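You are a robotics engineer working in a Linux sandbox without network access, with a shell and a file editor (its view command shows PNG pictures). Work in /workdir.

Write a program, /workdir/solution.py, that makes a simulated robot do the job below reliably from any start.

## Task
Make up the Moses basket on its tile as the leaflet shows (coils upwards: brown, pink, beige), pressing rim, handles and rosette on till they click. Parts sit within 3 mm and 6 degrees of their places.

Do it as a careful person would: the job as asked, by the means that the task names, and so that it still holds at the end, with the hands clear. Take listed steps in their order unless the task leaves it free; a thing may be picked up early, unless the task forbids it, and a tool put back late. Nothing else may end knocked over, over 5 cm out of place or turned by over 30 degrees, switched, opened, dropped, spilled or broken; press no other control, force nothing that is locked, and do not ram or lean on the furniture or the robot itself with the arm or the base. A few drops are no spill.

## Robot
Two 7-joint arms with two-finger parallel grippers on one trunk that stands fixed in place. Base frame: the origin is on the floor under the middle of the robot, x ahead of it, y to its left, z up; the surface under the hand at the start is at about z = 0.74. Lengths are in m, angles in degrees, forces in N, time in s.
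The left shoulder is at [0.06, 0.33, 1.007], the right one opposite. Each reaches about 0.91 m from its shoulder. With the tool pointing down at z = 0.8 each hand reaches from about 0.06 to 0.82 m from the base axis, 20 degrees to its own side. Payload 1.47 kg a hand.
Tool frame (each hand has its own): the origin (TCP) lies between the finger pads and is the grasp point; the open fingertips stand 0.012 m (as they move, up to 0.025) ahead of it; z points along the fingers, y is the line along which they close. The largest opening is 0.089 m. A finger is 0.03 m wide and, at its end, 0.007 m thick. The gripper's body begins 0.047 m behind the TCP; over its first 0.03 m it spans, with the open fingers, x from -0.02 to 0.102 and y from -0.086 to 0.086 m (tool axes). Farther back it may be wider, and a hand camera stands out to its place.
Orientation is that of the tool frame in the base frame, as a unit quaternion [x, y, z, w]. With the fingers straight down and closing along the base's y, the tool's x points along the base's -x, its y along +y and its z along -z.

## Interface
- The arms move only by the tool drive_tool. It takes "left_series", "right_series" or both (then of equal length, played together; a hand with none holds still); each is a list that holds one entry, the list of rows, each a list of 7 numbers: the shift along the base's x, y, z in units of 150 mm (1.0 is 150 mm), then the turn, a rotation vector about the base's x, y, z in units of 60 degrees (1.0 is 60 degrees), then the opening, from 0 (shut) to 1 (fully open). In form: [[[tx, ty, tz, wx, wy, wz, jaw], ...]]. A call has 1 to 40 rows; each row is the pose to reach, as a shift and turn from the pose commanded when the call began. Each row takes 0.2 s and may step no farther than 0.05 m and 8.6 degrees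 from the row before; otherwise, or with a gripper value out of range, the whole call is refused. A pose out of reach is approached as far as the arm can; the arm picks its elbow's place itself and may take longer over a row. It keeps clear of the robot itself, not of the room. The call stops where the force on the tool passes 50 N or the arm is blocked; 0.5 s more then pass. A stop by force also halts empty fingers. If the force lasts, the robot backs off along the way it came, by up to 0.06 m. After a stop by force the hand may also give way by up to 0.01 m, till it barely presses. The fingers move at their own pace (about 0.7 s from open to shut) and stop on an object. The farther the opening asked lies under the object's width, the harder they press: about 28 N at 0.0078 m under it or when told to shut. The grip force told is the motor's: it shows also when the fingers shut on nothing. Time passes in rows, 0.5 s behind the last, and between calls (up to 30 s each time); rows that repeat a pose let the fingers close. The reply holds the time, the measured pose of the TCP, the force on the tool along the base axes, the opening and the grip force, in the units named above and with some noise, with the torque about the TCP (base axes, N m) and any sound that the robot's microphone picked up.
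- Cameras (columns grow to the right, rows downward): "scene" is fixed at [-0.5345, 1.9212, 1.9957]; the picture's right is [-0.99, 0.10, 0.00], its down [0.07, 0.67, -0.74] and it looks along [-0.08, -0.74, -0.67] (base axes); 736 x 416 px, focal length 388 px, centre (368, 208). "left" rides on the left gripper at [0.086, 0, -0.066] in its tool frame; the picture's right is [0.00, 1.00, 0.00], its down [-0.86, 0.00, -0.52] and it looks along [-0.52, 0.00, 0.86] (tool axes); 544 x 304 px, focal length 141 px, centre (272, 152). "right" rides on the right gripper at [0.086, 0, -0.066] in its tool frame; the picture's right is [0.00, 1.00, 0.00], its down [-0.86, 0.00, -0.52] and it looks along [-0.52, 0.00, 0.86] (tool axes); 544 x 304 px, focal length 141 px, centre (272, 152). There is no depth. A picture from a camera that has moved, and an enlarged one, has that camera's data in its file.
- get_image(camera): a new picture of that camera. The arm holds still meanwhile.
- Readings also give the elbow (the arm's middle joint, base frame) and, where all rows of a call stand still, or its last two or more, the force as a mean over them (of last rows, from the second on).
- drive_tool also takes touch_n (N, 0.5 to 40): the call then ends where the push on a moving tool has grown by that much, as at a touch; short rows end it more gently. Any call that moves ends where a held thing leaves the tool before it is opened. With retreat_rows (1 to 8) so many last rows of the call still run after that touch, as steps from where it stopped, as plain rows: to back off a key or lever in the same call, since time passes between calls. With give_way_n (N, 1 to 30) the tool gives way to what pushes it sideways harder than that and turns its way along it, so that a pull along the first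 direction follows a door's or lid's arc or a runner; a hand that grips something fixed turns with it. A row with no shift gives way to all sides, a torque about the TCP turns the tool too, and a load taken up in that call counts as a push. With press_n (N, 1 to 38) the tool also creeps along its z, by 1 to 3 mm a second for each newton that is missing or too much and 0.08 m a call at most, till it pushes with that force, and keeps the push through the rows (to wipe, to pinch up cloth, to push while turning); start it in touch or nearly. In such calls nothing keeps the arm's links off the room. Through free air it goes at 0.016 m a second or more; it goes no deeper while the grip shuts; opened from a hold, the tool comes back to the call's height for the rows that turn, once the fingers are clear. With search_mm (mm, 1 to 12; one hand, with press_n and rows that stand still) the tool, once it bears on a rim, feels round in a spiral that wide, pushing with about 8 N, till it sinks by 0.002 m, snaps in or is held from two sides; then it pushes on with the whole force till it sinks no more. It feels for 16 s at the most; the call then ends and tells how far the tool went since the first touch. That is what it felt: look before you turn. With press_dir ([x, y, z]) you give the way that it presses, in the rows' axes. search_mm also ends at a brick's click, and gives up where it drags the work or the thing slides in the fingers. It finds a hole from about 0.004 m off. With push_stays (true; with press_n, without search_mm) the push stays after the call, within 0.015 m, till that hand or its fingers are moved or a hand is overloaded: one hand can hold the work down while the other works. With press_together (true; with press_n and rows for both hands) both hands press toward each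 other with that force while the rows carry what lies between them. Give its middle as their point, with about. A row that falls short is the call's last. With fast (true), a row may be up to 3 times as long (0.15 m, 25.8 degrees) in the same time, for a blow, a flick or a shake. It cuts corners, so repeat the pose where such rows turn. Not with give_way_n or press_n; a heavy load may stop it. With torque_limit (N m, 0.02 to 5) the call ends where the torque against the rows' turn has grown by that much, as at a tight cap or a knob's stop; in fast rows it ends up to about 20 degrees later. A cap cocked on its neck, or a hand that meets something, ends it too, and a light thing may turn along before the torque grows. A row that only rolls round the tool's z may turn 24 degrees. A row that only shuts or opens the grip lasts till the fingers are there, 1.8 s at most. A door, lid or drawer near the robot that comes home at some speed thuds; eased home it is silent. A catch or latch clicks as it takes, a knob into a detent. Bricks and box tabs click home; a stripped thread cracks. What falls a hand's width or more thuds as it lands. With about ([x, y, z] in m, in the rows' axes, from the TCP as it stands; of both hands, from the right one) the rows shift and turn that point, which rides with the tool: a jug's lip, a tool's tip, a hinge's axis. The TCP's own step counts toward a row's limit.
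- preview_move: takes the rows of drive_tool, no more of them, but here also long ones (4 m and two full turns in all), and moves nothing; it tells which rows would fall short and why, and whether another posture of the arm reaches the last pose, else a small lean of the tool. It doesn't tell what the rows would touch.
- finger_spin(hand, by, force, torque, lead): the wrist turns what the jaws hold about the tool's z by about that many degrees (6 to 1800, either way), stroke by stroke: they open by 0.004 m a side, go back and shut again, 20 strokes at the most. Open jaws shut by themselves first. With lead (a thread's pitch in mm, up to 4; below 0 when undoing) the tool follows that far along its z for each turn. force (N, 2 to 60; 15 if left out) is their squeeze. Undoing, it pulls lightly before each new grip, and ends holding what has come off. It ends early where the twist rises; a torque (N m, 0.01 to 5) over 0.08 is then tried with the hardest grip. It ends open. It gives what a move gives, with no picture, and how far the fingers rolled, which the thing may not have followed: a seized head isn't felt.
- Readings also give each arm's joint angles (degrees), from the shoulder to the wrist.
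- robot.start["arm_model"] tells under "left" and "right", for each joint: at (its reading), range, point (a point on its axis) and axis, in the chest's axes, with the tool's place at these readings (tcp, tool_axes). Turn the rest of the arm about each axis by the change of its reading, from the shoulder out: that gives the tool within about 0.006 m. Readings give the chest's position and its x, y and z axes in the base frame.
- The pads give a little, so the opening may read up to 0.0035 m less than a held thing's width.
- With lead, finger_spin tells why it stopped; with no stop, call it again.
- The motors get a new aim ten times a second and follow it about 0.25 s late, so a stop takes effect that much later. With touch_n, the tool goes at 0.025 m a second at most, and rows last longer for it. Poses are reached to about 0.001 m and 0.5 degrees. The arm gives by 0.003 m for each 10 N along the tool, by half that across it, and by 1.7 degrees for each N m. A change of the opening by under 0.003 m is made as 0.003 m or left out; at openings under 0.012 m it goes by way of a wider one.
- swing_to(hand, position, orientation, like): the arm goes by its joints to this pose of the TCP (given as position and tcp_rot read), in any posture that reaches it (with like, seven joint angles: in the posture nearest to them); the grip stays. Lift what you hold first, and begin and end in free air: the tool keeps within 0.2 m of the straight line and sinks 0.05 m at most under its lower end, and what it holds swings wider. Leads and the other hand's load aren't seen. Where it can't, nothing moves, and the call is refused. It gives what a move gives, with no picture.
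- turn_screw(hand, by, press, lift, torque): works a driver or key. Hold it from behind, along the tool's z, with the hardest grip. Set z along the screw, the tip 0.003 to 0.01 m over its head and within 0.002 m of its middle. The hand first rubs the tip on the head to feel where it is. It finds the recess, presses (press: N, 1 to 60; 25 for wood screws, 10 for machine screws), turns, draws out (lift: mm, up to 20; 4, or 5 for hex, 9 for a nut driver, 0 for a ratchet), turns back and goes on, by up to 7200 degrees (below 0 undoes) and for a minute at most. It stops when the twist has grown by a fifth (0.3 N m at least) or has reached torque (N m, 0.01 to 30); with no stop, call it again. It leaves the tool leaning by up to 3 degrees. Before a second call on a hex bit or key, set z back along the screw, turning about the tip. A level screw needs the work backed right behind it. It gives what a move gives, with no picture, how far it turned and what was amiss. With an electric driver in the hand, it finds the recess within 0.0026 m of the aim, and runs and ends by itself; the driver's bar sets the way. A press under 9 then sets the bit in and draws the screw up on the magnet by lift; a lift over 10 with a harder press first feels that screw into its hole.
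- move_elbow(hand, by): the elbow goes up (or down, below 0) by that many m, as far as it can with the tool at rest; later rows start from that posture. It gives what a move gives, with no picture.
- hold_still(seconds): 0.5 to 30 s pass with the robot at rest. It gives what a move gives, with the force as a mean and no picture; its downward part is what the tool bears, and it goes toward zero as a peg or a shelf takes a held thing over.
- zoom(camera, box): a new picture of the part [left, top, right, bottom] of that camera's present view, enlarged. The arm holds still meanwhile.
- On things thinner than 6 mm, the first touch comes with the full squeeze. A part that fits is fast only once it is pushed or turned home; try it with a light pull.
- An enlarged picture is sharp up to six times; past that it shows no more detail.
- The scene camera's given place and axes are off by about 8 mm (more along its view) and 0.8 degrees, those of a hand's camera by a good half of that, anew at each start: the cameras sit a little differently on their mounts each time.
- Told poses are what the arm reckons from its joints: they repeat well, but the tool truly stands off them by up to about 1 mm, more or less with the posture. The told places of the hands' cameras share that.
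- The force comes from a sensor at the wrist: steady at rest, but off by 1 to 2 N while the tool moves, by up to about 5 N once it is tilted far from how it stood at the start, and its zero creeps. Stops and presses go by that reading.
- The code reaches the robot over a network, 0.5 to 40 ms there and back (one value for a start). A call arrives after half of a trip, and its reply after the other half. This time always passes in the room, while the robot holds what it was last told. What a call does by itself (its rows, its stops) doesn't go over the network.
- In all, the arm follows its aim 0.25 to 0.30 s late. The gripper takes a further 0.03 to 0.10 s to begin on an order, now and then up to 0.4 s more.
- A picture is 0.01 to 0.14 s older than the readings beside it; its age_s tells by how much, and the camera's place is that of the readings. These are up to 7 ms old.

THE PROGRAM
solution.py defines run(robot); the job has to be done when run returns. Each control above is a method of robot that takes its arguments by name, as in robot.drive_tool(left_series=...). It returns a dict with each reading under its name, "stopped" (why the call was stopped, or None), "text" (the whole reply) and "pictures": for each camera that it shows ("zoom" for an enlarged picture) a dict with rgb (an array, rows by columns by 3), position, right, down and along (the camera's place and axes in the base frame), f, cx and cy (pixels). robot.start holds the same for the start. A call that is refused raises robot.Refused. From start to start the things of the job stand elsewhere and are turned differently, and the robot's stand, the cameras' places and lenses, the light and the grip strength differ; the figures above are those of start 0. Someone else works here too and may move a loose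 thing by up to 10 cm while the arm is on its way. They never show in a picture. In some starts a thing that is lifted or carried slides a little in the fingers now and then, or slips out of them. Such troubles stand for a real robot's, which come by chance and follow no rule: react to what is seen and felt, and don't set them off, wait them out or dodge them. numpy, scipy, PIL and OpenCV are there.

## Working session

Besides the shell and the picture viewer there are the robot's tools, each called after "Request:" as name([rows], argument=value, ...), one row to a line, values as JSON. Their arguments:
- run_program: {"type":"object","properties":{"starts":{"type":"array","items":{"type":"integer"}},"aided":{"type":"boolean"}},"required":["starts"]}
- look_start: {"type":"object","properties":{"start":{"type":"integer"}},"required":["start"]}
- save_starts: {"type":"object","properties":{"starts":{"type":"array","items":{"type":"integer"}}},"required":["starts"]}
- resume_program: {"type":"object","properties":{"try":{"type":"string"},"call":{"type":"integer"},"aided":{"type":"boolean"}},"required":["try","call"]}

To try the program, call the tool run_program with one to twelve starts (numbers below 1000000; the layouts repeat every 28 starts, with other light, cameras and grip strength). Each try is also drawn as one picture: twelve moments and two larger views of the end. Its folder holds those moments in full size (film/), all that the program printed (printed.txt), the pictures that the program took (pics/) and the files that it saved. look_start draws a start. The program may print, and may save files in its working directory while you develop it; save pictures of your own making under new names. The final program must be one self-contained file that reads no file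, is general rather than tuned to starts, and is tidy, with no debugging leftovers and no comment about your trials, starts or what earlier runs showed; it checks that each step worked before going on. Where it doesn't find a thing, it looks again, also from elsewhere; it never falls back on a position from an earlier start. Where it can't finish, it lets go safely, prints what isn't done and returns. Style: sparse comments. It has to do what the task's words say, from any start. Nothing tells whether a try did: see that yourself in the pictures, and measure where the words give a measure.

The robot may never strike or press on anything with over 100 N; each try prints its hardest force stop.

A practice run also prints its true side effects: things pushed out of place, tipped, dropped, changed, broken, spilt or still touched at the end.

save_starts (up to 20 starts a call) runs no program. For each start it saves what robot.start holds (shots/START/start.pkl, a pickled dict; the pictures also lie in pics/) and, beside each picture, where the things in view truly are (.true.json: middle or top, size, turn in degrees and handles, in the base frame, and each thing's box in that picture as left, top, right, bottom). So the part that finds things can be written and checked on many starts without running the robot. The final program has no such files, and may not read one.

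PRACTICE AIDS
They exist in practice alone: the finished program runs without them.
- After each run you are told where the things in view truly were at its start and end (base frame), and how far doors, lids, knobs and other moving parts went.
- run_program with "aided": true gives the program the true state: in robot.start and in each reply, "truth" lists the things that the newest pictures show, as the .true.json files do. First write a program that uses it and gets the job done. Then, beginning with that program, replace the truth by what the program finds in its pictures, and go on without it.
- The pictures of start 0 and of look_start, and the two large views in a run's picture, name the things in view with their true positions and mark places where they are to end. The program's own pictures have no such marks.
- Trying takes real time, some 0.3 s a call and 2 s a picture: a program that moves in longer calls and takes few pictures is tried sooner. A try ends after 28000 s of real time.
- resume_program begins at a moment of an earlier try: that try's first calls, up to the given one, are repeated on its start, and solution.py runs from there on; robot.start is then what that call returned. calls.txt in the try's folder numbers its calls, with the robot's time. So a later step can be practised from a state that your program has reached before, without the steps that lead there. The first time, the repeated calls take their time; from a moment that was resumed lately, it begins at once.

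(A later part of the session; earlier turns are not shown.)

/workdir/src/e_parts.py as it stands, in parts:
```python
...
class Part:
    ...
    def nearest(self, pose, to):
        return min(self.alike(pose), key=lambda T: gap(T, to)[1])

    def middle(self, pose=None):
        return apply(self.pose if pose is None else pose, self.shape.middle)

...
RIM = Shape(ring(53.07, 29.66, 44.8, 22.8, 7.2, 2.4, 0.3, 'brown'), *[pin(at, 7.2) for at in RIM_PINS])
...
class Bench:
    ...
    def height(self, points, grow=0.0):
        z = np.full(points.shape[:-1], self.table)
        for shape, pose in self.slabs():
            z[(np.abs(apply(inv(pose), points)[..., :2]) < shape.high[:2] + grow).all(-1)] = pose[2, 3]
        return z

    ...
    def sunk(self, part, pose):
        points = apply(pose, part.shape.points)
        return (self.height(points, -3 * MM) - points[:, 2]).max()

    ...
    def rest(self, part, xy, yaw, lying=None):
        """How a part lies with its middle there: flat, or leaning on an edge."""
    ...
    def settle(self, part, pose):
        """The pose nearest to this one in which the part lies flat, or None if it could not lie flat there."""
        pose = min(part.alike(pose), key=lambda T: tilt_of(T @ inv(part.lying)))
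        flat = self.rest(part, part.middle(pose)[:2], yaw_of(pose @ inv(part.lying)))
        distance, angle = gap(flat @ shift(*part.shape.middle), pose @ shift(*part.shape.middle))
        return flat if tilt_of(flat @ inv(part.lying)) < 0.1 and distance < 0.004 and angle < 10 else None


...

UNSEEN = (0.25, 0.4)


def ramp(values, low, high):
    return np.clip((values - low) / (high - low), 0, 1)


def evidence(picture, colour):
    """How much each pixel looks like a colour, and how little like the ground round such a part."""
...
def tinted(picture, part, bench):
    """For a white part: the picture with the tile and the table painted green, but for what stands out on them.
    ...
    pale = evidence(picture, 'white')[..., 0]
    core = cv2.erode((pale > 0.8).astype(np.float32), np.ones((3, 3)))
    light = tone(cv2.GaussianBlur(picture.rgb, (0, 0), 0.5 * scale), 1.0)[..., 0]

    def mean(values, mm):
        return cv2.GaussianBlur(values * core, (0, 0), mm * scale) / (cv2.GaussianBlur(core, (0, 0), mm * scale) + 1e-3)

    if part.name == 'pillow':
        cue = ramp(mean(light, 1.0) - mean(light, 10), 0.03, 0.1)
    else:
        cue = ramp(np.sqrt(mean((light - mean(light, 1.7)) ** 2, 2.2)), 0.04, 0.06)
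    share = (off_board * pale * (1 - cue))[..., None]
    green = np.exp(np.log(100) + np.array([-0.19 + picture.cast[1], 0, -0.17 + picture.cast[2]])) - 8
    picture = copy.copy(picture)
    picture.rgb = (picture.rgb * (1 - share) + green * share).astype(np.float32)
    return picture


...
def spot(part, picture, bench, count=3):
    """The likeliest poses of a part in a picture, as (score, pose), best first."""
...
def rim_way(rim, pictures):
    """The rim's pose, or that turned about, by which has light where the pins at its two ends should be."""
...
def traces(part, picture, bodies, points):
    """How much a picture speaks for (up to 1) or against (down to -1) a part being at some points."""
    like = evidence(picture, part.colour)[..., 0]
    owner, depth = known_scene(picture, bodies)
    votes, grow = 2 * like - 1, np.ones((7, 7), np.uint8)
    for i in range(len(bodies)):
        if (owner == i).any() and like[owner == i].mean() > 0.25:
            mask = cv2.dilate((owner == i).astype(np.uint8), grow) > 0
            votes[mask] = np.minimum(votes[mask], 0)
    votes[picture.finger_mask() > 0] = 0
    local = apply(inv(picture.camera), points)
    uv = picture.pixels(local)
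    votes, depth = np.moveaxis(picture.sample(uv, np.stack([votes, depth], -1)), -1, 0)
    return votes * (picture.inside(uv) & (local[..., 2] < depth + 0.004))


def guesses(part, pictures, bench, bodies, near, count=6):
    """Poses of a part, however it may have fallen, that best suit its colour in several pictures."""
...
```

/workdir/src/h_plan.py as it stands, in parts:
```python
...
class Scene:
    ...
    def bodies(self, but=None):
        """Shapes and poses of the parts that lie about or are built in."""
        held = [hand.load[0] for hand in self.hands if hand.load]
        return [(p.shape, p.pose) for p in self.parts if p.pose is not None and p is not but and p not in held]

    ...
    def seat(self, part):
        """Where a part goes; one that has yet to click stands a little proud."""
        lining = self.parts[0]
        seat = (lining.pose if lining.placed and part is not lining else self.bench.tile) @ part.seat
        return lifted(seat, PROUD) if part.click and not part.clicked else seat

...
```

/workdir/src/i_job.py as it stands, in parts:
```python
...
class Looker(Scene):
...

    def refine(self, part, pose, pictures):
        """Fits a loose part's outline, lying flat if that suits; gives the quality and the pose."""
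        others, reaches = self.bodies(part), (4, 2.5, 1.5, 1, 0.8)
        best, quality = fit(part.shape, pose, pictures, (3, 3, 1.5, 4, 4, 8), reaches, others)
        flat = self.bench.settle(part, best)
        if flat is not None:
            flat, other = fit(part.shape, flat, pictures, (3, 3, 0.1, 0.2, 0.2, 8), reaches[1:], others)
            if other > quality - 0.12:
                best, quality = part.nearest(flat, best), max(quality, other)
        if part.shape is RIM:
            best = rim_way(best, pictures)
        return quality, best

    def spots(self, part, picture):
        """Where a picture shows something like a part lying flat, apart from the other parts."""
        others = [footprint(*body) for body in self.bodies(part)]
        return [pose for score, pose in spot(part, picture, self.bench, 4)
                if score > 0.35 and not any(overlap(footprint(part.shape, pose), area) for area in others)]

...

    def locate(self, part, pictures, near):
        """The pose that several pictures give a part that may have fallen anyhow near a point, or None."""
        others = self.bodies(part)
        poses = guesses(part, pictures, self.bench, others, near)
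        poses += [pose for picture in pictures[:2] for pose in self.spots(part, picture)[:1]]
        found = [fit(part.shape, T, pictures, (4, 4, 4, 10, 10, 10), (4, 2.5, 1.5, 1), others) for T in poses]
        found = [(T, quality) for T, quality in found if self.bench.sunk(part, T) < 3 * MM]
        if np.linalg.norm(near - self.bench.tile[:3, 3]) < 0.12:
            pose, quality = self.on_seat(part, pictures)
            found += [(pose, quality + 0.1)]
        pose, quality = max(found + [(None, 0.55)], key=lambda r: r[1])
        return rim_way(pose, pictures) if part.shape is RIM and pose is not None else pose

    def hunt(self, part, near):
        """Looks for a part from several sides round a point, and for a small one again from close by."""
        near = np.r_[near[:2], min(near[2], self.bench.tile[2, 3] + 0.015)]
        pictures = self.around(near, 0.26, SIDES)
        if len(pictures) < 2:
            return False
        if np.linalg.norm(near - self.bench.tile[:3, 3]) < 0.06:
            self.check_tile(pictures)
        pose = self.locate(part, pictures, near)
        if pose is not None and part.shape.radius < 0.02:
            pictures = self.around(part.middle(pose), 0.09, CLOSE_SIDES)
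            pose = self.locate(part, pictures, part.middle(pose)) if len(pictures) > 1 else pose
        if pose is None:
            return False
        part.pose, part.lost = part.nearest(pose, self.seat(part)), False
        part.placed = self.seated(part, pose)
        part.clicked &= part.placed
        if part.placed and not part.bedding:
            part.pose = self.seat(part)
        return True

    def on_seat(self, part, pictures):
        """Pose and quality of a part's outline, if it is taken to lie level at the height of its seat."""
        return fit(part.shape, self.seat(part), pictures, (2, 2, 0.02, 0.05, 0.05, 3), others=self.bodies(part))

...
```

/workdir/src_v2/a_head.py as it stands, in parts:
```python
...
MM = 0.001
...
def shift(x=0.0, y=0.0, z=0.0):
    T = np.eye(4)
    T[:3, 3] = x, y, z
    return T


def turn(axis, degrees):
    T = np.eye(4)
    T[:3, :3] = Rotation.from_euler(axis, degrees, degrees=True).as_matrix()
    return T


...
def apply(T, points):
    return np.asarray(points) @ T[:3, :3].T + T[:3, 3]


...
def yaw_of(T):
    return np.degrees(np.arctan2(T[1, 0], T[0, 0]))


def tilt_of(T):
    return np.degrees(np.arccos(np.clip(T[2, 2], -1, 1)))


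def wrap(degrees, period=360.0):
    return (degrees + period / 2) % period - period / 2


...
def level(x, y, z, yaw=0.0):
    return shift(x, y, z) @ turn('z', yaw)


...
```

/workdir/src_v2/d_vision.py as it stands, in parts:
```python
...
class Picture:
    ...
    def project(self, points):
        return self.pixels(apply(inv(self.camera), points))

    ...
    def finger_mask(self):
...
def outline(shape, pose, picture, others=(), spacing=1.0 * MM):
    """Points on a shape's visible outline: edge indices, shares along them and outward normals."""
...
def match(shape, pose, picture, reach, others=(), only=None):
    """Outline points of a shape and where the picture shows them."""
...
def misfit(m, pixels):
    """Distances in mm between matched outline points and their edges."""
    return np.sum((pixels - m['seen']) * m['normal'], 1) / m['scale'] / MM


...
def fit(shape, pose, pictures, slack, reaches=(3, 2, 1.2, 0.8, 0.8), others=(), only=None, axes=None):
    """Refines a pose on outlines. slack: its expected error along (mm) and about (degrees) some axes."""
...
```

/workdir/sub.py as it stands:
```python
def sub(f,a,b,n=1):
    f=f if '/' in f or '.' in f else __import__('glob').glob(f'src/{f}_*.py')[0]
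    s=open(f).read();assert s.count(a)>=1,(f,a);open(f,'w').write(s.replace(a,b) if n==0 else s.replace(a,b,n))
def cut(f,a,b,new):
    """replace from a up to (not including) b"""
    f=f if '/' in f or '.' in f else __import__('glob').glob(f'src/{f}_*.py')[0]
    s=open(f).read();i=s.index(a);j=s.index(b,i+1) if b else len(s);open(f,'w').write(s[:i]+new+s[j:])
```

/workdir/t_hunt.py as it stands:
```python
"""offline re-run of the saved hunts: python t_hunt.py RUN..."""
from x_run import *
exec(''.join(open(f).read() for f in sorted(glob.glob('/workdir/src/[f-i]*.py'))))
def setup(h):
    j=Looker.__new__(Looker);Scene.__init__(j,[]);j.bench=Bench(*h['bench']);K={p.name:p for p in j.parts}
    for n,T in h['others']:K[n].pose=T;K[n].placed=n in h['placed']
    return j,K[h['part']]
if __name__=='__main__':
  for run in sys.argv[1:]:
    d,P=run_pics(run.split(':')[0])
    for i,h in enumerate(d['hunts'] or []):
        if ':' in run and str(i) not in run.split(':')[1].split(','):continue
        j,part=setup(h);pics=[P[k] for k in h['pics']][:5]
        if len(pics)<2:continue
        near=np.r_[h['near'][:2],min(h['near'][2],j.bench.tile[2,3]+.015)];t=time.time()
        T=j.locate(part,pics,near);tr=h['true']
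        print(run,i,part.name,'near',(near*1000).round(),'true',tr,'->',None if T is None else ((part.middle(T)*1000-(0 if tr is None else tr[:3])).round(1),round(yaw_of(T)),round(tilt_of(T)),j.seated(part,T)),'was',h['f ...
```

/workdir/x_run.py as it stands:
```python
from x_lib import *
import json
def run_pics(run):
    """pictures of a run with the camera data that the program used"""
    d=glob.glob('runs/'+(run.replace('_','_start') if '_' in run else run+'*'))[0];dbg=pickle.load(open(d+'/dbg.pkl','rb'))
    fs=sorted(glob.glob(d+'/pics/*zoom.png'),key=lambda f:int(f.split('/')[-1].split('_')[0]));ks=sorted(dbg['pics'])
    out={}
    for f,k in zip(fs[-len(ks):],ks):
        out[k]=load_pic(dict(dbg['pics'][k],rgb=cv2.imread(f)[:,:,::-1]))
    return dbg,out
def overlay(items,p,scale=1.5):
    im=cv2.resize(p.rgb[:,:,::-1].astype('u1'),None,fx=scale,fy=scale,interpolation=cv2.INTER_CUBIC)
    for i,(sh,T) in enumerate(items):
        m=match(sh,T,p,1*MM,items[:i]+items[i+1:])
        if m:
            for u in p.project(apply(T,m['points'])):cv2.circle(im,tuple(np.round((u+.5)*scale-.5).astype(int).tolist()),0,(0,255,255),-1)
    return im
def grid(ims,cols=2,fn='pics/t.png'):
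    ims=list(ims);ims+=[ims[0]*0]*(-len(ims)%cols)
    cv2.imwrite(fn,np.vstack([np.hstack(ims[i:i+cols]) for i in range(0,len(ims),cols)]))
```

```bash
cd /workdir && cat > t_h2.py <<'EOF'
from t_hunt import *
def marks(shape,T,p,others=(),scale=2,half=(130,90)):
    im=cv2.resize(p.rgb[:,:,::-1].astype('u1'),None,fx=scale,fy=scale,interpolation=cv2.INTER_CUBIC)
    m=match(shape,T,p,1*MM,others)
    if m:
        uv=p.project(apply(T,m['points']));good=(m['weight']>.2)&(np.abs(misfit(m,uv))<.6)
        for u,g,w in zip(uv,good,m['weight']):cv2.circle(im,tuple(np.round((u+.5)*scale-.5).astype(int).tolist()),0,(0,255,255) if g else (0,0,255) if w>.2 else (255,0,0),-1)
    u=np.round(p.project(apply(T,shape.middle))*scale).astype(int)+400
    return np.pad(im,((400,400),(400,400),(0,0)))[u[1]-half[1]:u[1]+half[1],u[0]-half[0]:u[0]+half[0]]
if __name__=='__main__':
  ims=[]
  for a in sys.argv[1:]:
    run,i=a.split(':');d,P=run_pics(run);h=d['hunts'][int(i)];j,part=setup(h);pics=[P[k] for k in h['pics']][:5];t=h['true']
    T=level(*t[:3]/1000,t[3])@shift(*-part.shape.middle);others=j.bodies(part)
    R,q=max((fit(part.shape,Ts,pics,(4,4,4,10,10,10),(4,2.5,1.5,1),others) for Ts in [T@shift(*part.shape.middle)@turn(a,s*(t[4]%180))@shift(*-part.shape.middle) for a in 'xy' for s in (1,-1)][:4 if t[4]%180 else 1]),key=lambda r:r[1])
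    print(a,part.name,(part.middle(R)*1000-t[:3]).round(1),round(tilt_of(R)),'q %.2f'%q)
    ims+=[marks(part.shape,R,p,others) for p in (pics*2)[:5]]
  grid(ims,5)
EOF
python t_h2.py 026_25:3 026_7:9 026_12:2 026_3:8 027_14:2 027_14:0
```

```text
026_25:3 lining [0.1 0.6 0.6] 2 q 0.55
026_7:9 lining [-1.1 -0.5 -2. ] 1 q 0.74
026_12:2 lining [ 1.1 -1.5  0.2] 2 q 0.53
026_3:8 mattress [0.7 1.  1. ] 19 q 0.94
027_14:2 mattress [0.7 0.6 1. ] 7 q 0.42
027_14:0 pillow [ 1.2 -0.4 -0.5] 29 q 0.48
```

View /workdir/pics/t.png

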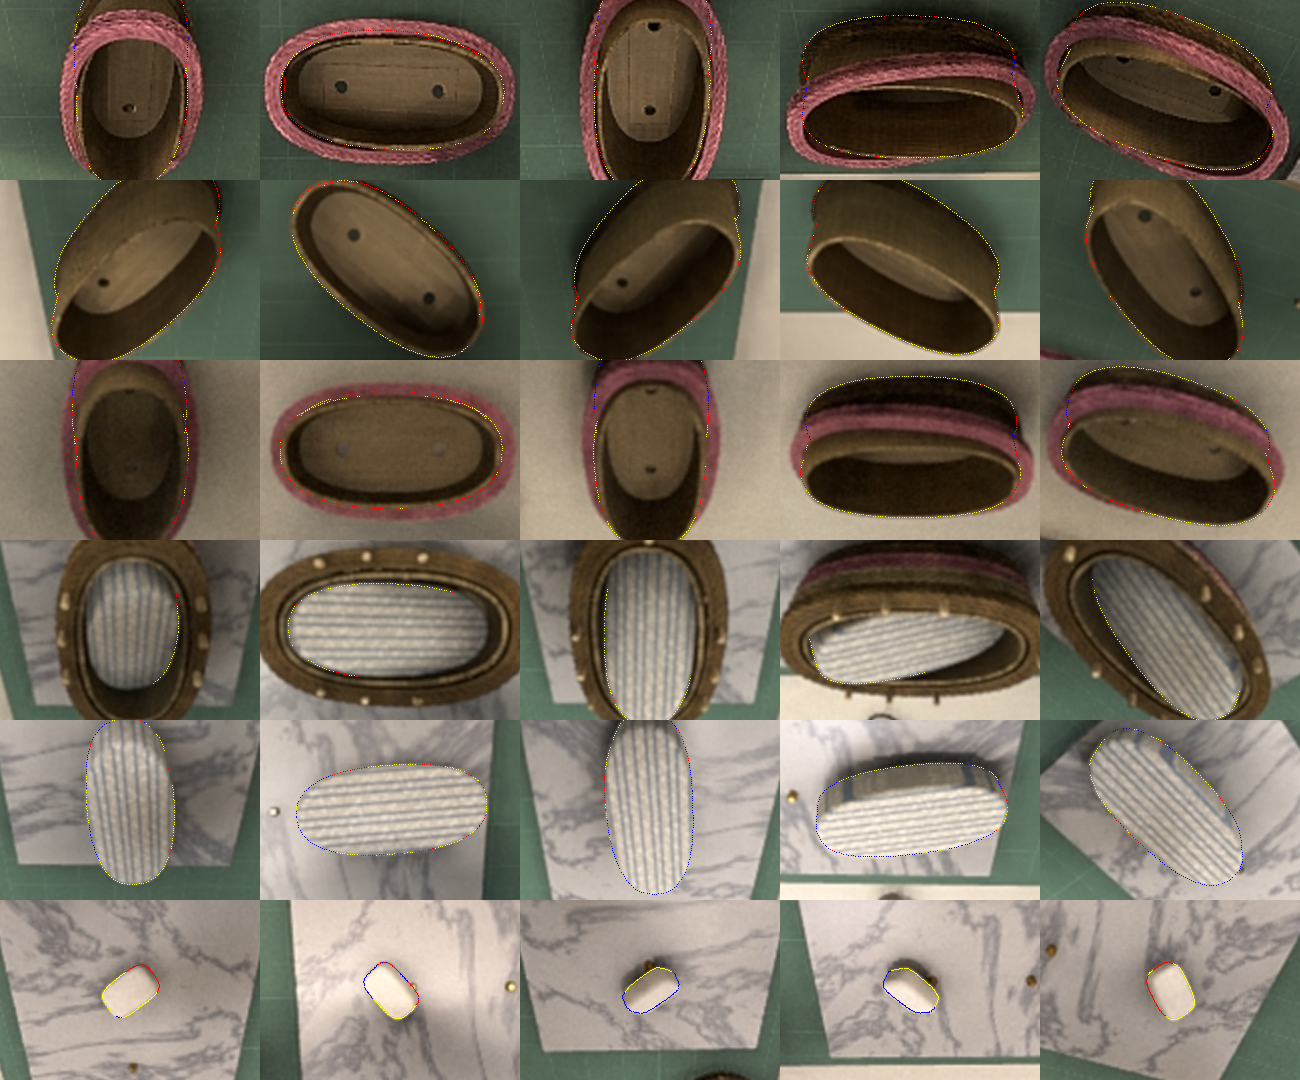

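```bash
cd /workdir && cat > t_h3.py <<'EOF'
from t_hunt import *
ims=[]
for a in sys.argv[1:]:
    run,i=a.split(':');d,P=run_pics(run);h=d['hunts'][int(i)];j,part=setup(h);pics=[P[k] for k in h['pics']][:5];t=h['true']
    near=np.r_[h['near'][:2],min(h['near'][2],j.bench.tile[2,3]+.015)];others=j.bodies(part)
    print(a,part.name,t,[(n,(T[:3,3]*1000).round()) for n,T in h['others'] if np.linalg.norm(T[:2,3]-t[:2]/1000)<.06 and n not in h['placed']])
    g=guesses(part,pics,j.bench,others,near);s=[T for p in pics[:2] for T in j.spots(part,p)[:1]]
    for k,T in enumerate(g+s):
        F,q=fit(part.shape,T,pics,(4,4,4,10,10,10),(4,2.5,1.5,1),others)
        print('   ','g' if k<len(g) else 's',(part.middle(T)*1000-t[:3]).round(),'%.0f %.0f'%(yaw_of(T),tilt_of(T)),'->',(part.middle(F)*1000-t[:3]).round(),'%.0f %.0f q%.2f sunk %.1f'%(yaw_of(F),tilt_of(F),q,1000*j.bench.sunk(part,F)))
    for p in pics[:2]:
        tp=tinted(p,part,j.bench);ims+=[tp.rgb[:,:,::-1].astype('u1')[::2,::2],np.dstack([evidence(tp,part.colour)[...,0]*255]*3).astype('u1')[::2,::2]]
grid(ims,4)
EOF
python t_h3.py 026_7:9 026_3:8 027_14:0 027_14:1 027_14:2 027_14:3
```

```text
026_7:9 lining [ 534.  190.  768. -129.    0.] []
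    g [-1. -1. -0.] 49 1 -> [-1. -0. -2.] 51 1 q0.73 sunk 3.8
    g [-3.  0. -2.] -125 176 -> [-3. -0. -7.] -129 175 q0.38 sunk 9.6
    g [-0.  2.  4.] 50 16 -> [-1. -0. -2.] 50 1 q0.74 sunk 4.3
    g [-2. -5.  3.] -130 16 -> [-0. -1. -1.] -129 5 q0.62 sunk 4.4
    g [ 2. -1.  1.] -127 140 -> [3. 1. 1.] -125 141 q0.20 sunk 9.6
    g [-2. -1.  3.] 52 98 -> [-3. -1. -1.] 51 92 q0.26 sunk 8.7
    s [-1.  2.  1.] 51 0 -> [-1. -0. -2.] 50 1 q0.74 sunk 3.8
    s [-1. -1.  1.] 51 0 -> [-1. -1. -2.] 51 1 q0.72 sunk 3.7
026_3:8 mattress [550. -28. 785. -92.  21.] []
027_14:0 pillow [549.   2. 766. -49.  30.] []
    g [-0.  1.  3.] -115 79 -> [0. 0. 1.] -98 73 q0.39 sunk 3.7
    g [-0.  1.  4.] -139 89 -> [-1. -1.  3.] -140 95 q0.30 sunk 3.3
    g [-0.  1.  5.] -136 89 -> [-0.  1.  1.] -137 88 q0.30 sunk 3.7
    g [1. 0. 2.] -140 89 -> [1. 0. 3.] -130 85 q0.31 sunk 2.0
    g [-0.  1.  6.] -140 85 -> [-0. -0.  3.] -134 86 q0.30 sunk 2.6
    g [-1.  0.  4.] -131 89 -> [ 0. -0.  3.] -135 95 q0.32 sunk 2.9
    s [ 44. -66.  -2.] 45 0 -> [ 43. -65.   0.] 44 3 q0.17 sunk -1.6
    s [  4. -24.  -2.] 109 0 -> [  5. -23.  -3.] 121 6 q0.09 sunk 3.0
027_14:1 pillow [447. -54. 745. 127. 180.] []
    g [ 0. -0.  7.] 34 83 -> [ 1. -0.  3.] 36 85 q0.23 sunk 5.6
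    g [-0. -0.  7.] 16 80 -> [ 0. -1.  3.] 20 80 q0.20 sunk 4.8
    g [-0.  1.  7.] -157 77 -> [1. 1. 5.] 180 59 q0.31 sunk 2.5
    g [ 0. -0.  7.] 37 81 -> [-1. -2.  2.] 42 86 q0.29 sunk 5.9
    g [0. 1. 7.] -158 81 -> [0. 1. 8.] -145 78 q0.25 sunk 0.8
    g [-0.  1.  7.] -142 79 -> [-2. -1.  8.] -139 79 q0.28 sunk 0.3
    s [141. -12.  19.] 15 0 -> [144. -13.  18.] 5 5 q0.30 sunk 2.3
    s [ 1. -1.  0.] 129 0 -> [-0.  0.  6.] 126 5 q0.38 sunk -5.1
027_14:2 mattress [552. -61. 772.  95.   7.] []
    g [1. 1. 4.] 92 75 -> [2. 0. 3.] 95 67 q0.20 sunk 4.5
    g [ 3. -1.  5.] -84 82 -> [3. 1. 3.] -85 74 q0.21 sunk 5.1
    g [ 3. -2. -1.] -84 10 -> [1. 1. 1.] -85 6 q0.41 sunk -0.3
    g [ 4. -2. -0.] -88 21 -> [ 1.  1. -2.] -85 13 q0.25 sunk 2.3
    g [ 2. -2.  2.] -87 31 -> [1. 0. 0.] -86 34 q0.24 sunk 5.0
    g [ 1. -2.  4.] -89 53 -> [0. 1. 2.] -85 49 q0.32 sunk 3.9
    s [ 4. -2. -3.] 92 0 -> [ 1.  0. -3.] 94 4 q0.31 sunk 2.1
    s [-2. -0. -3.] 88 0 -> [1. 1. 1.] 95 6 q0.41 sunk -0.3
027_14:3 mattress [421.  72. 749.  97.   0.] []
    g [ 1. -2.  0.] -85 1 -> [-1. -5.  4.] -87 1 q0.14 sunk -2.1
    g [-0.  0.  9.] 99 81 -> [-0.  2. 10.] 99 79 q0.12 sunk 0.7
    g [-0. -3.  6.] -83 34 -> [-2. -5.  6.] -87 25 q0.13 sunk 0.7
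    g [0. 2. 9.] 99 88 -> [-0.  2. 11.] 99 89 q0.15 sunk -1.8
    g [-0.  1.  3.] 93 22 -> [-2.  1.  9.] 98 16 q0.14 sunk -3.2
    g [ 2. -5. 10.] -78 74 -> [ 3. -4.  8.] -80 71 q0.15 sunk 3.7
    s [1. 2. 1.] 96 0 -> [1. 3. 1.] 97 7 q0.07 sunk 4.9
    s [ 2. -1.  1.] 98 0 -> [-1.  2.  2.] 100 2 q0.10 sunk -0.1
```

View /workdir/pics/t.png

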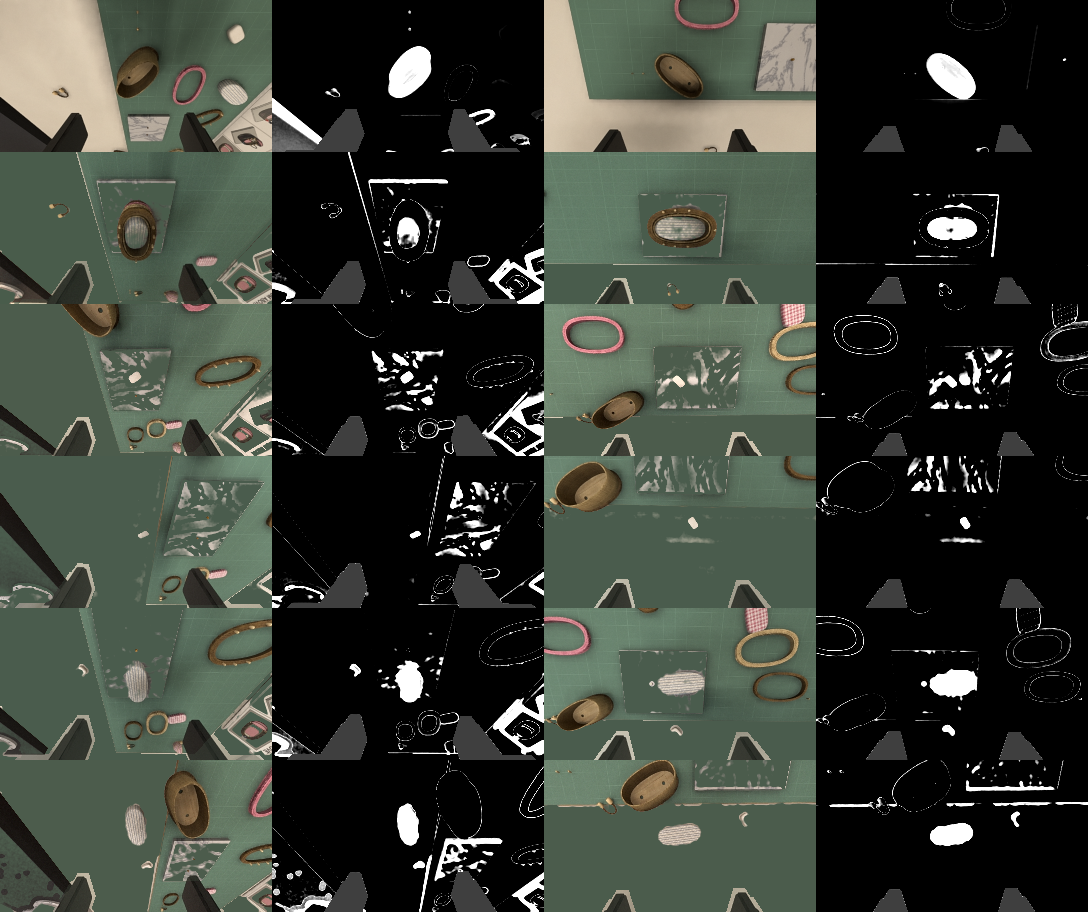

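```bash
cd /workdir && cat > x_ed.py <<'EOF'
from sub import *
cut('e',"    for i in range(len(bodies)):\n        if (owner","    votes[picture.finger_mask()",'''    twins = [i for i, (shape, _) in enumerate(bodies) if set(shape.colours) & LOOKS_LIKE.get(part.colour, set())]
    mask = cv2.dilate(np.isin(owner, twins).astype(np.uint8), np.ones((7, 7), np.uint8)) > 0
    votes[mask] = np.minimum(votes[mask], 0)
''')
sub('e',"votes, grow = 2 * like - 1, np.ones((7, 7), np.uint8)","votes = 2 * like - 1")
sub('e',"UNSEEN = (0.25, 0.4)\n","""UNSEEN = (0.25, 0.4)
WARM, PINK = {'brown', 'beige', 'wood'}, {'pink', 'gingham'}
LOOKS_LIKE = dict(brown=WARM, beige=WARM, twine=WARM, pink=PINK, gingham=PINK, ribbed=WARM | PINK)
""")
EOF
python x_ed.py; cat > t_h4.py <<'EOF'
from t_h2 import *
d,P=run_pics('027_14');ims=[]
for h in d['hunts']:
    j,part=setup(h);pics=[P[k] for k in h['pics']][:5];t=h['true'];tp=[tinted(p,part,j.bench) for p in pics];others=j.bodies(part)
    T=j.bench.rest(part,t[:2]/1000,t[3]);print(part.name,t)
    def show(w,F,q):print('    ',w,(part.middle(F)*1000-t[:3]).round(1),'%.0f %.0f q%.2f'%(wrap(yaw_of(F)-t[3],180),tilt_of(F),q))
    for sl in ((4,4,4,10,10,10),(3,3,.1,.2,.2,8)):
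      for re in ((4,2.5,1.5,1),(4,2.5,2)):show('all %s %s'%(sl[2],re[-1]),*fit(part.shape,T,tp,sl,re,others))
    print('     single',[(round(fit(part.shape,T,[p],(3,3,.1,.2,.2,8),(4,2.5,2),others)[1],2),round(fit(part.shape,T,[p],(3,3,.1,.2,.2,8),(2.5,1.5,1,.8),others)[1],2)) for p in tp])
    print('     spots',[[(round(s,2),int(np.linalg.norm(part.middle(F)*1000-t[:3]))) for s,F in spot(part,p,j.bench,4)[:2]] for p in pics])
    ims+=[marks(part.shape,T,p,others) for p in tp]
grid(ims,5)
EOF
python t_h4.py; python t_hunt.py 026_3:8,10,13
```

```text
pillow [549.   2. 766. -49.  30.]
     all 4 1 [ 1.4 -0.  -0.1] 0 18 q0.37
     all 4 2 [ 1.4 -0.  -0.2] -0 19 q0.48
     all 0.1 1 [ 1.4 -0.1 -1.5] 3 0 q0.24
     all 0.1 2 [ 1.3 -0.1 -1.5] 3 0 q0.37
     single [(0.64, 0.35), (0.46, 0.4), (0.19, 0.18), (0.19, 0.19), (0.67, 0.34)]
     spots [[(0.84, 78), (0.83, 2)], [(0.8, 24), (0.71, 2)], [(0.53, 31), (0.49, 6)], [(0.57, 6), (0.53, 84)], [(0.85, 3), (0.58, 49)]]
pillow [447. -54. 745. 127. 180.]
     all 4 1 [ 0.2  0.7 -0.9] -1 5 q0.25
     all 4 2 [ 0.3  0.6 -1. ] -4 13 q0.41
     all 0.1 1 [-0.2  0.9  0.4] -3 0 q0.27
     all 0.1 2 [-0.2  1.   0.4] -3 0 q0.38
     single [(0.39, 0.27), (0.44, 0.4), (0.18, 0.0), (0.51, 0.12), (0.51, 0.47)]
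     spots [[(0.78, 143), (0.59, 2)], [(0.72, 1), (0.72, 1)], [(0.65, 2), (0.58, 93)], [(0.67, 0), (0.21, 207)], [(0.75, 2), (0.61, 91)]]
mattress [552. -61. 772.  95.   7.]
     all 4 1 [ 0.1 -0.1 -0.1] -0 8 q0.48
     all 4 2 [ 0.1 -0.1 -0.2] -0 8 q0.68
     all 0.1 1 [ 0.8 -0.2 -3.2] -1 0 q0.34
     all 0.1 2 [ 0.7 -0.1 -3.2] -1 0 q0.57
     single [(0.76, 0.37), (0.88, 0.61), (0.69, 0.36), (0.67, 0.31), (0.61, 0.4)]
     spots [[(0.68, 5), (0.65, 6)], [(0.65, 3)], [(0.67, 7), (0.67, 8)], [(0.46, 13), (0.42, 19)], [(0.64, 5), (0.63, 5)]]
mattress [421.  72. 749.  97.   0.]
     all 4 1 [ 0.6 -0.7 -3.3] -0 3 q0.46
     all 4 2 [ 0.6 -0.7 -3.4] -0 2 q0.70
     all 0.1 1 [ 0.6 -0.2  0.7] -1 0 q0.28
     all 0.1 2 [ 0.7 -0.2  0.7] -1 0 q0.47
     single [(0.72, 0.5), (0.8, 0.53), (0.67, 0.34), (0.47, 0.3), (0.72, 0.48)]
     spots [[(0.95, 2), (0.34, 446)], [(0.94, 1)], [(0.91, 3), (0.22, 221)], [(0.75, 4)], [(0.91, 1), (0.38, 102)]]
026_3:8,10,13 8 mattress near [551. -26. 772.] true [550. -28. 785. -92.  21.] -> None was False 4s
026_3:8,10,13 10 mattress near [551. -26. 759.] true [550. -28. 785. -92.  21.] -> (array([1.2, 1.4, 0.6]), 88, 21, np.False_) was False 4s
026_3:8,10,13 13 mattress near [551. -26. 759.] true [550. -28. 785. -92.  21.] -> (array([ 1.4,  1.6, -0.4]), 86, 36, np.False_) was False 4s
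```

View /workdir/pics/t.png

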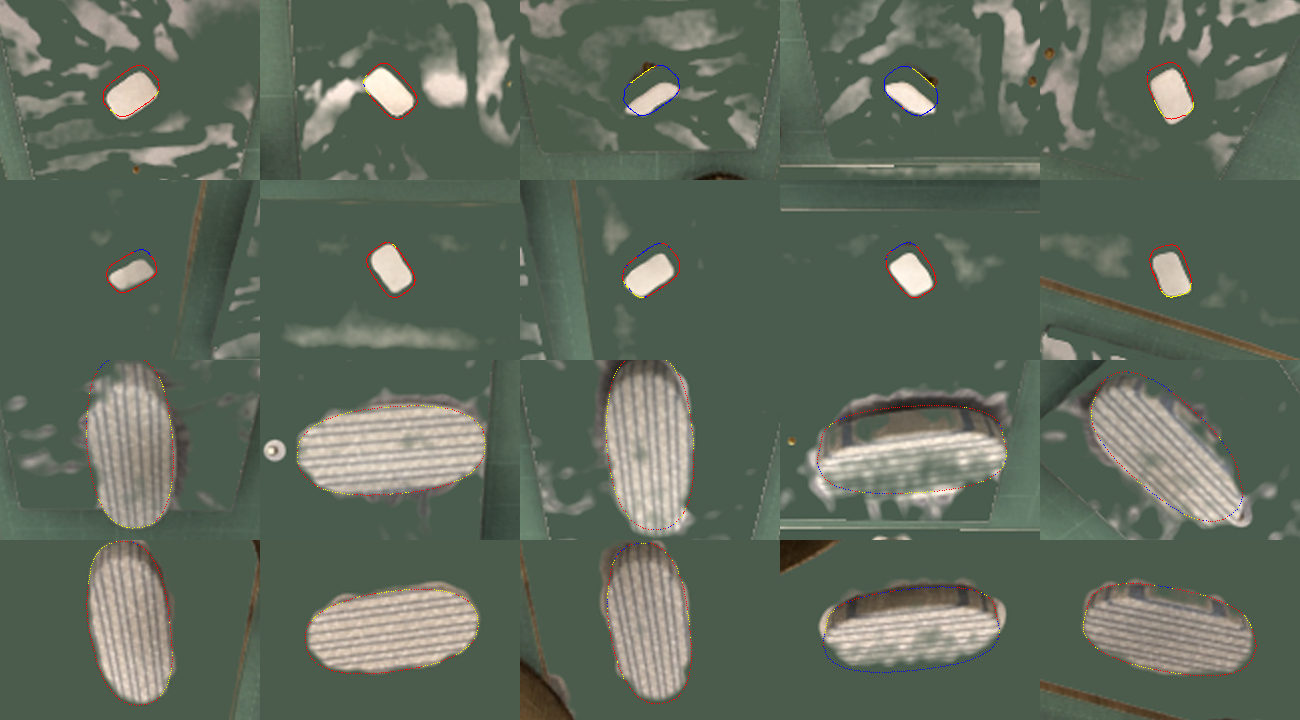

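```bash
cd /workdir && cat > x_ed.py <<'EOF'
from sub import *
sub('e',"        cue = ramp(mean(light, 1.0) - mean(light, 10), 0.03, 0.1)\n","""        cue = ramp(mean(light, 1.0) - mean(light, 10), 0.03, 0.1)
        cue = cv2.dilate(cue, cv2.getStructuringElement(cv2.MORPH_ELLIPSE, (2 * int(scale + 0.5) + 1,) * 2))
""")
cut('i',"    def refine(","        if part.shape is RIM:\n            best",'''    def trace(self, part, pose, pictures, slack, reaches):
        """Fits a loose part's outline. A white one off the board shows faintly, and what shows counts double."""
        others = self.bodies(part)
        found = [fit(part.shape, pose, pictures, slack, reaches, others)]
        if part.colour == 'white' and (self.bench.height(apply(pose, part.shape.points)) != self.bench.board[2, 3]).any():
            pose, quality = fit(part.shape, pose, [tinted(p, part, self.bench) for p in pictures], slack, reaches, others)
            found.append((pose, min(2 * quality, 0.7)))
        return max(found, key=lambda r: r[1])

    def refine(self, part, pose, pictures):
        """Fits a loose part's outline, lying flat if that suits; gives the quality and the pose."""
        reaches = (4, 2.5, 1.5, 1, 0.8)
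        best, quality = self.trace(part, pose, pictures, (3, 3, 1.5, 4, 4, 8), reaches)
        flat = self.bench.settle(part, best)
        if flat is not None:
            flat, other = self.trace(part, flat, pictures, (3, 3, 0.1, 0.2, 0.2, 8), reaches[1:])
            if other > quality - 0.12:
                best, quality = part.nearest(flat, best), max(quality, other)
''')
cut('i',"    def locate(","    def hunt(",'''    def locate(self, part, pictures, near):
        """The pose that several pictures give a part that may have fallen anyhow near a point, or None."""
        poses = guesses(part, pictures, self.bench, self.bodies(part), near)
        poses += [pose for picture in pictures[:3] for pose in self.spots(part, picture)[:2]]
        found = [(None, 0.55)]
        if np.linalg.norm(near - self.bench.tile[:3, 3]) < 0.12:
            pose, quality = self.on_seat(part, pictures)
            found.append((pose, quality + (0.2 if part.name == 'pillow' else 0.1)))
            poses += [self.seat(part) @ shift(z=0.012) @ turn('y', lean) for lean in (20, -20)]
        for pose in poses:
            pose, quality = self.trace(part, pose, pictures, (4, 4, 4, 10, 10, 10), (4, 2.5, 1.5, 1))
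            found.append((pose, quality - 0.04 * max(self.bench.sunk(part, pose) / MM - 2, 0)))
        pose = max(found, key=lambda r: r[1])[0]
        return rim_way(pose, pictures) if part.shape is RIM and pose is not None else pose

''')
EOF
python x_ed.py; python t_h4.py | grep -v spots;  (timeout 550 python t_hunt.py 027_14 026_3:8,9,10,11,12,13,1,3 > /tmp/h1.txt 2>&1 &) ; timeout 550 python t_hunt.py 026_7:0,2,3,9,11,14 026_5 026_14:0 026_25:0,1,2; sleep 30; cat /tmp/h1.txt
```

```text
pillow [549.   2. 766. -49.  30.]
     all 4 1 [ 0.9 -0.2  0.1] 0 11 q0.47
     all 4 2 [ 0.9 -0.2  0.2] 1 10 q0.64
     all 0.1 1 [ 0.6  0.2 -1.5] 1 0 q0.31
     all 0.1 2 [ 0.7  0.1 -1.5] 1 0 q0.44
     single [(0.95, 0.81), (0.59, 0.49), (0.55, 0.36), (0.62, 0.18), (0.93, 0.79)]
pillow [447. -54. 745. 127. 180.]
     all 4 1 [1.3 0.4 1.4] 5 14 q0.48
     all 4 2 [1.3 0.5 1.4] 5 19 q0.64
     all 0.1 1 [0.5 0.5 0.4] -1 0 q0.39
     all 0.1 2 [0.6 0.5 0.4] -1 0 q0.57
     single [(0.48, 0.45), (0.59, 0.45), (0.47, 0.41), (0.47, 0.45), (0.62, 0.52)]
mattress [552. -61. 772.  95.   7.]
     all 4 1 [ 0.1 -0.1 -0.1] -0 8 q0.48
     all 4 2 [ 0.1 -0.1 -0.2] -0 8 q0.68
     all 0.1 1 [ 0.8 -0.2 -3.2] -1 0 q0.34
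     all 0.1 2 [ 0.7 -0.1 -3.2] -1 0 q0.57
     single [(0.76, 0.37), (0.88, 0.61), (0.69, 0.36), (0.67, 0.31), (0.61, 0.4)]
mattress [421.  72. 749.  97.   0.]
     all 4 1 [ 0.6 -0.7 -3.3] -0 3 q0.46
     all 4 2 [ 0.6 -0.7 -3.4] -0 2 q0.70
     all 0.1 1 [ 0.6 -0.2  0.7] -1 0 q0.28
     all 0.1 2 [ 0.7 -0.2  0.7] -1 0 q0.47
     single [(0.72, 0.5), (0.8, 0.53), (0.67, 0.34), (0.47, 0.3), (0.72, 0.48)]
026_7:0,2,3,9,11,14 0 lining near [536. 245. 775.] true [535. 269. 770. -74.   0.] -> (array([-0.2,  0.3, -2.9]), 106, 1, np.False_) was False 5s
026_7:0,2,3,9,11,14 2 lining near [536. 246. 775.] true [535. 268. 770. -74.   1.] -> (array([-0.8,  0.3, -2.7]), -74, 1, np.False_) was False 5s
026_7:0,2,3,9,11,14 3 lining near [535. 267. 769.] true [535. 268. 770. -74.   1.] -> (array([-0.5, -0.3, -2.6]), 106, 2, np.False_) was False 6s
026_7:0,2,3,9,11,14 9 lining near [534. 189. 769.] true [ 534.  190.  768. -129.    0.] -> (array([-1.1, -0.4, -2. ]), 50, 1, np.False_) was False 6s
026_7:0,2,3,9,11,14 11 lining near [534. 189. 769.] true [ 534.  190.  768. -129.    0.] -> (array([-1. , -0.4, -1.9]), 50, 1, np.False_) was False 5s
026_7:0,2,3,9,11,14 14 lining near [534. 189. 769.] true [ 534.  190.  768. -129.    0.] -> (array([-1. , -0.4, -1.8]), -129, 1, np.False_) was False 5s
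026_5 0 lining near [600. -79. 759.] true [600. -79. 778. -90.   0.] -> None was True 6s
026_5 1 rim near [600. -77. 774.] true [600. -79. 799. -91.   0.] -> (array([-0.9,  0.2, -0.3]), -91, 1, np.True_) was True 6s
026_14:0 0 first handle near [ 537. -347.  771.] true [ 537. -346.  752.  107.   97.] -> (array([ 0.6, -0.5,  0.5]), 106, 102, np.False_) was True 6s
026_25:0,1,2 0 brown coil near [ 549. -129.  768.] true [ 550. -130.  790.  -90.    8.] -> (array([-0.2,  0.2,  0.5]), 90, 8, np.False_) was True 5s
026_25:0,1,2 1 lining near [ 549. -130.  775.] true [ 549. -130.  778.   90.    0.] -> (array([0.2, 0.4, 0.1]), 91, 5, np.True_) was True 6s
026_25:0,1,2 2 brown coil near [ 549. -130.  760.] true [ 549. -129.  768.  -90.    0.] -> (array([-0.2, -0.3, -0.5]), -90, 5, np.True_) was True 5s
027_14 0 pillow near [551.   0. 774.] true [549.   2. 766. -49.  30.] -> (array([-0. ,  0.3,  2.9]), -65, 60, np.False_) was False 14s
027_14 1 pillow near [431. -30. 774.] true [447. -54. 745. 127. 180.] -> (array([-0.1, -0.6,  4.8]), 92, 94, np.False_) was False 13s
027_14 2 mattress near [551. -60. 774.] true [552. -61. 772.  95.   7.] -> (array([0.4, 0.1, 0.2]), -85, 6, np.False_) was False 13s
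027_14 3 mattress near [421.  70. 774.] true [421.  72. 749.  97.   0.] -> (array([ 0.6, -0.7, -3.6]), 97, 3, np.False_) was False 10s
026_3:8,9,10,11,12,13,1,3 1 lining near [551. -29. 759.] true [550. -29. 778.  91.   0.] -> None was True 6s
026_3:8,9,10,11,12,13,1,3 3 lining near [551. -29. 759.] true [550. -30. 778.  90.   0.] -> None was True 6s
026_3:8,9,10,11,12,13,1,3 8 mattress near [551. -26. 772.] true [550. -28. 785. -92.  21.] -> (array([0.7, 1. , 1. ]), -93, 19, np.False_) was False 10s
026_3:8,9,10,11,12,13,1,3 9 mattress near [511.  10. 769.] true [550. -28. 785. -92.  21.] -> (array([1. , 1. , 0.4]), -93, 20, np.False_) was False 10s
026_3:8,9,10,11,12,13,1,3 10 mattress near [551. -26. 759.] true [550. -28. 785. -92.  21.] -> (array([0.7, 1.2, 0.9]), -93, 19, np.False_) was False 9s
```

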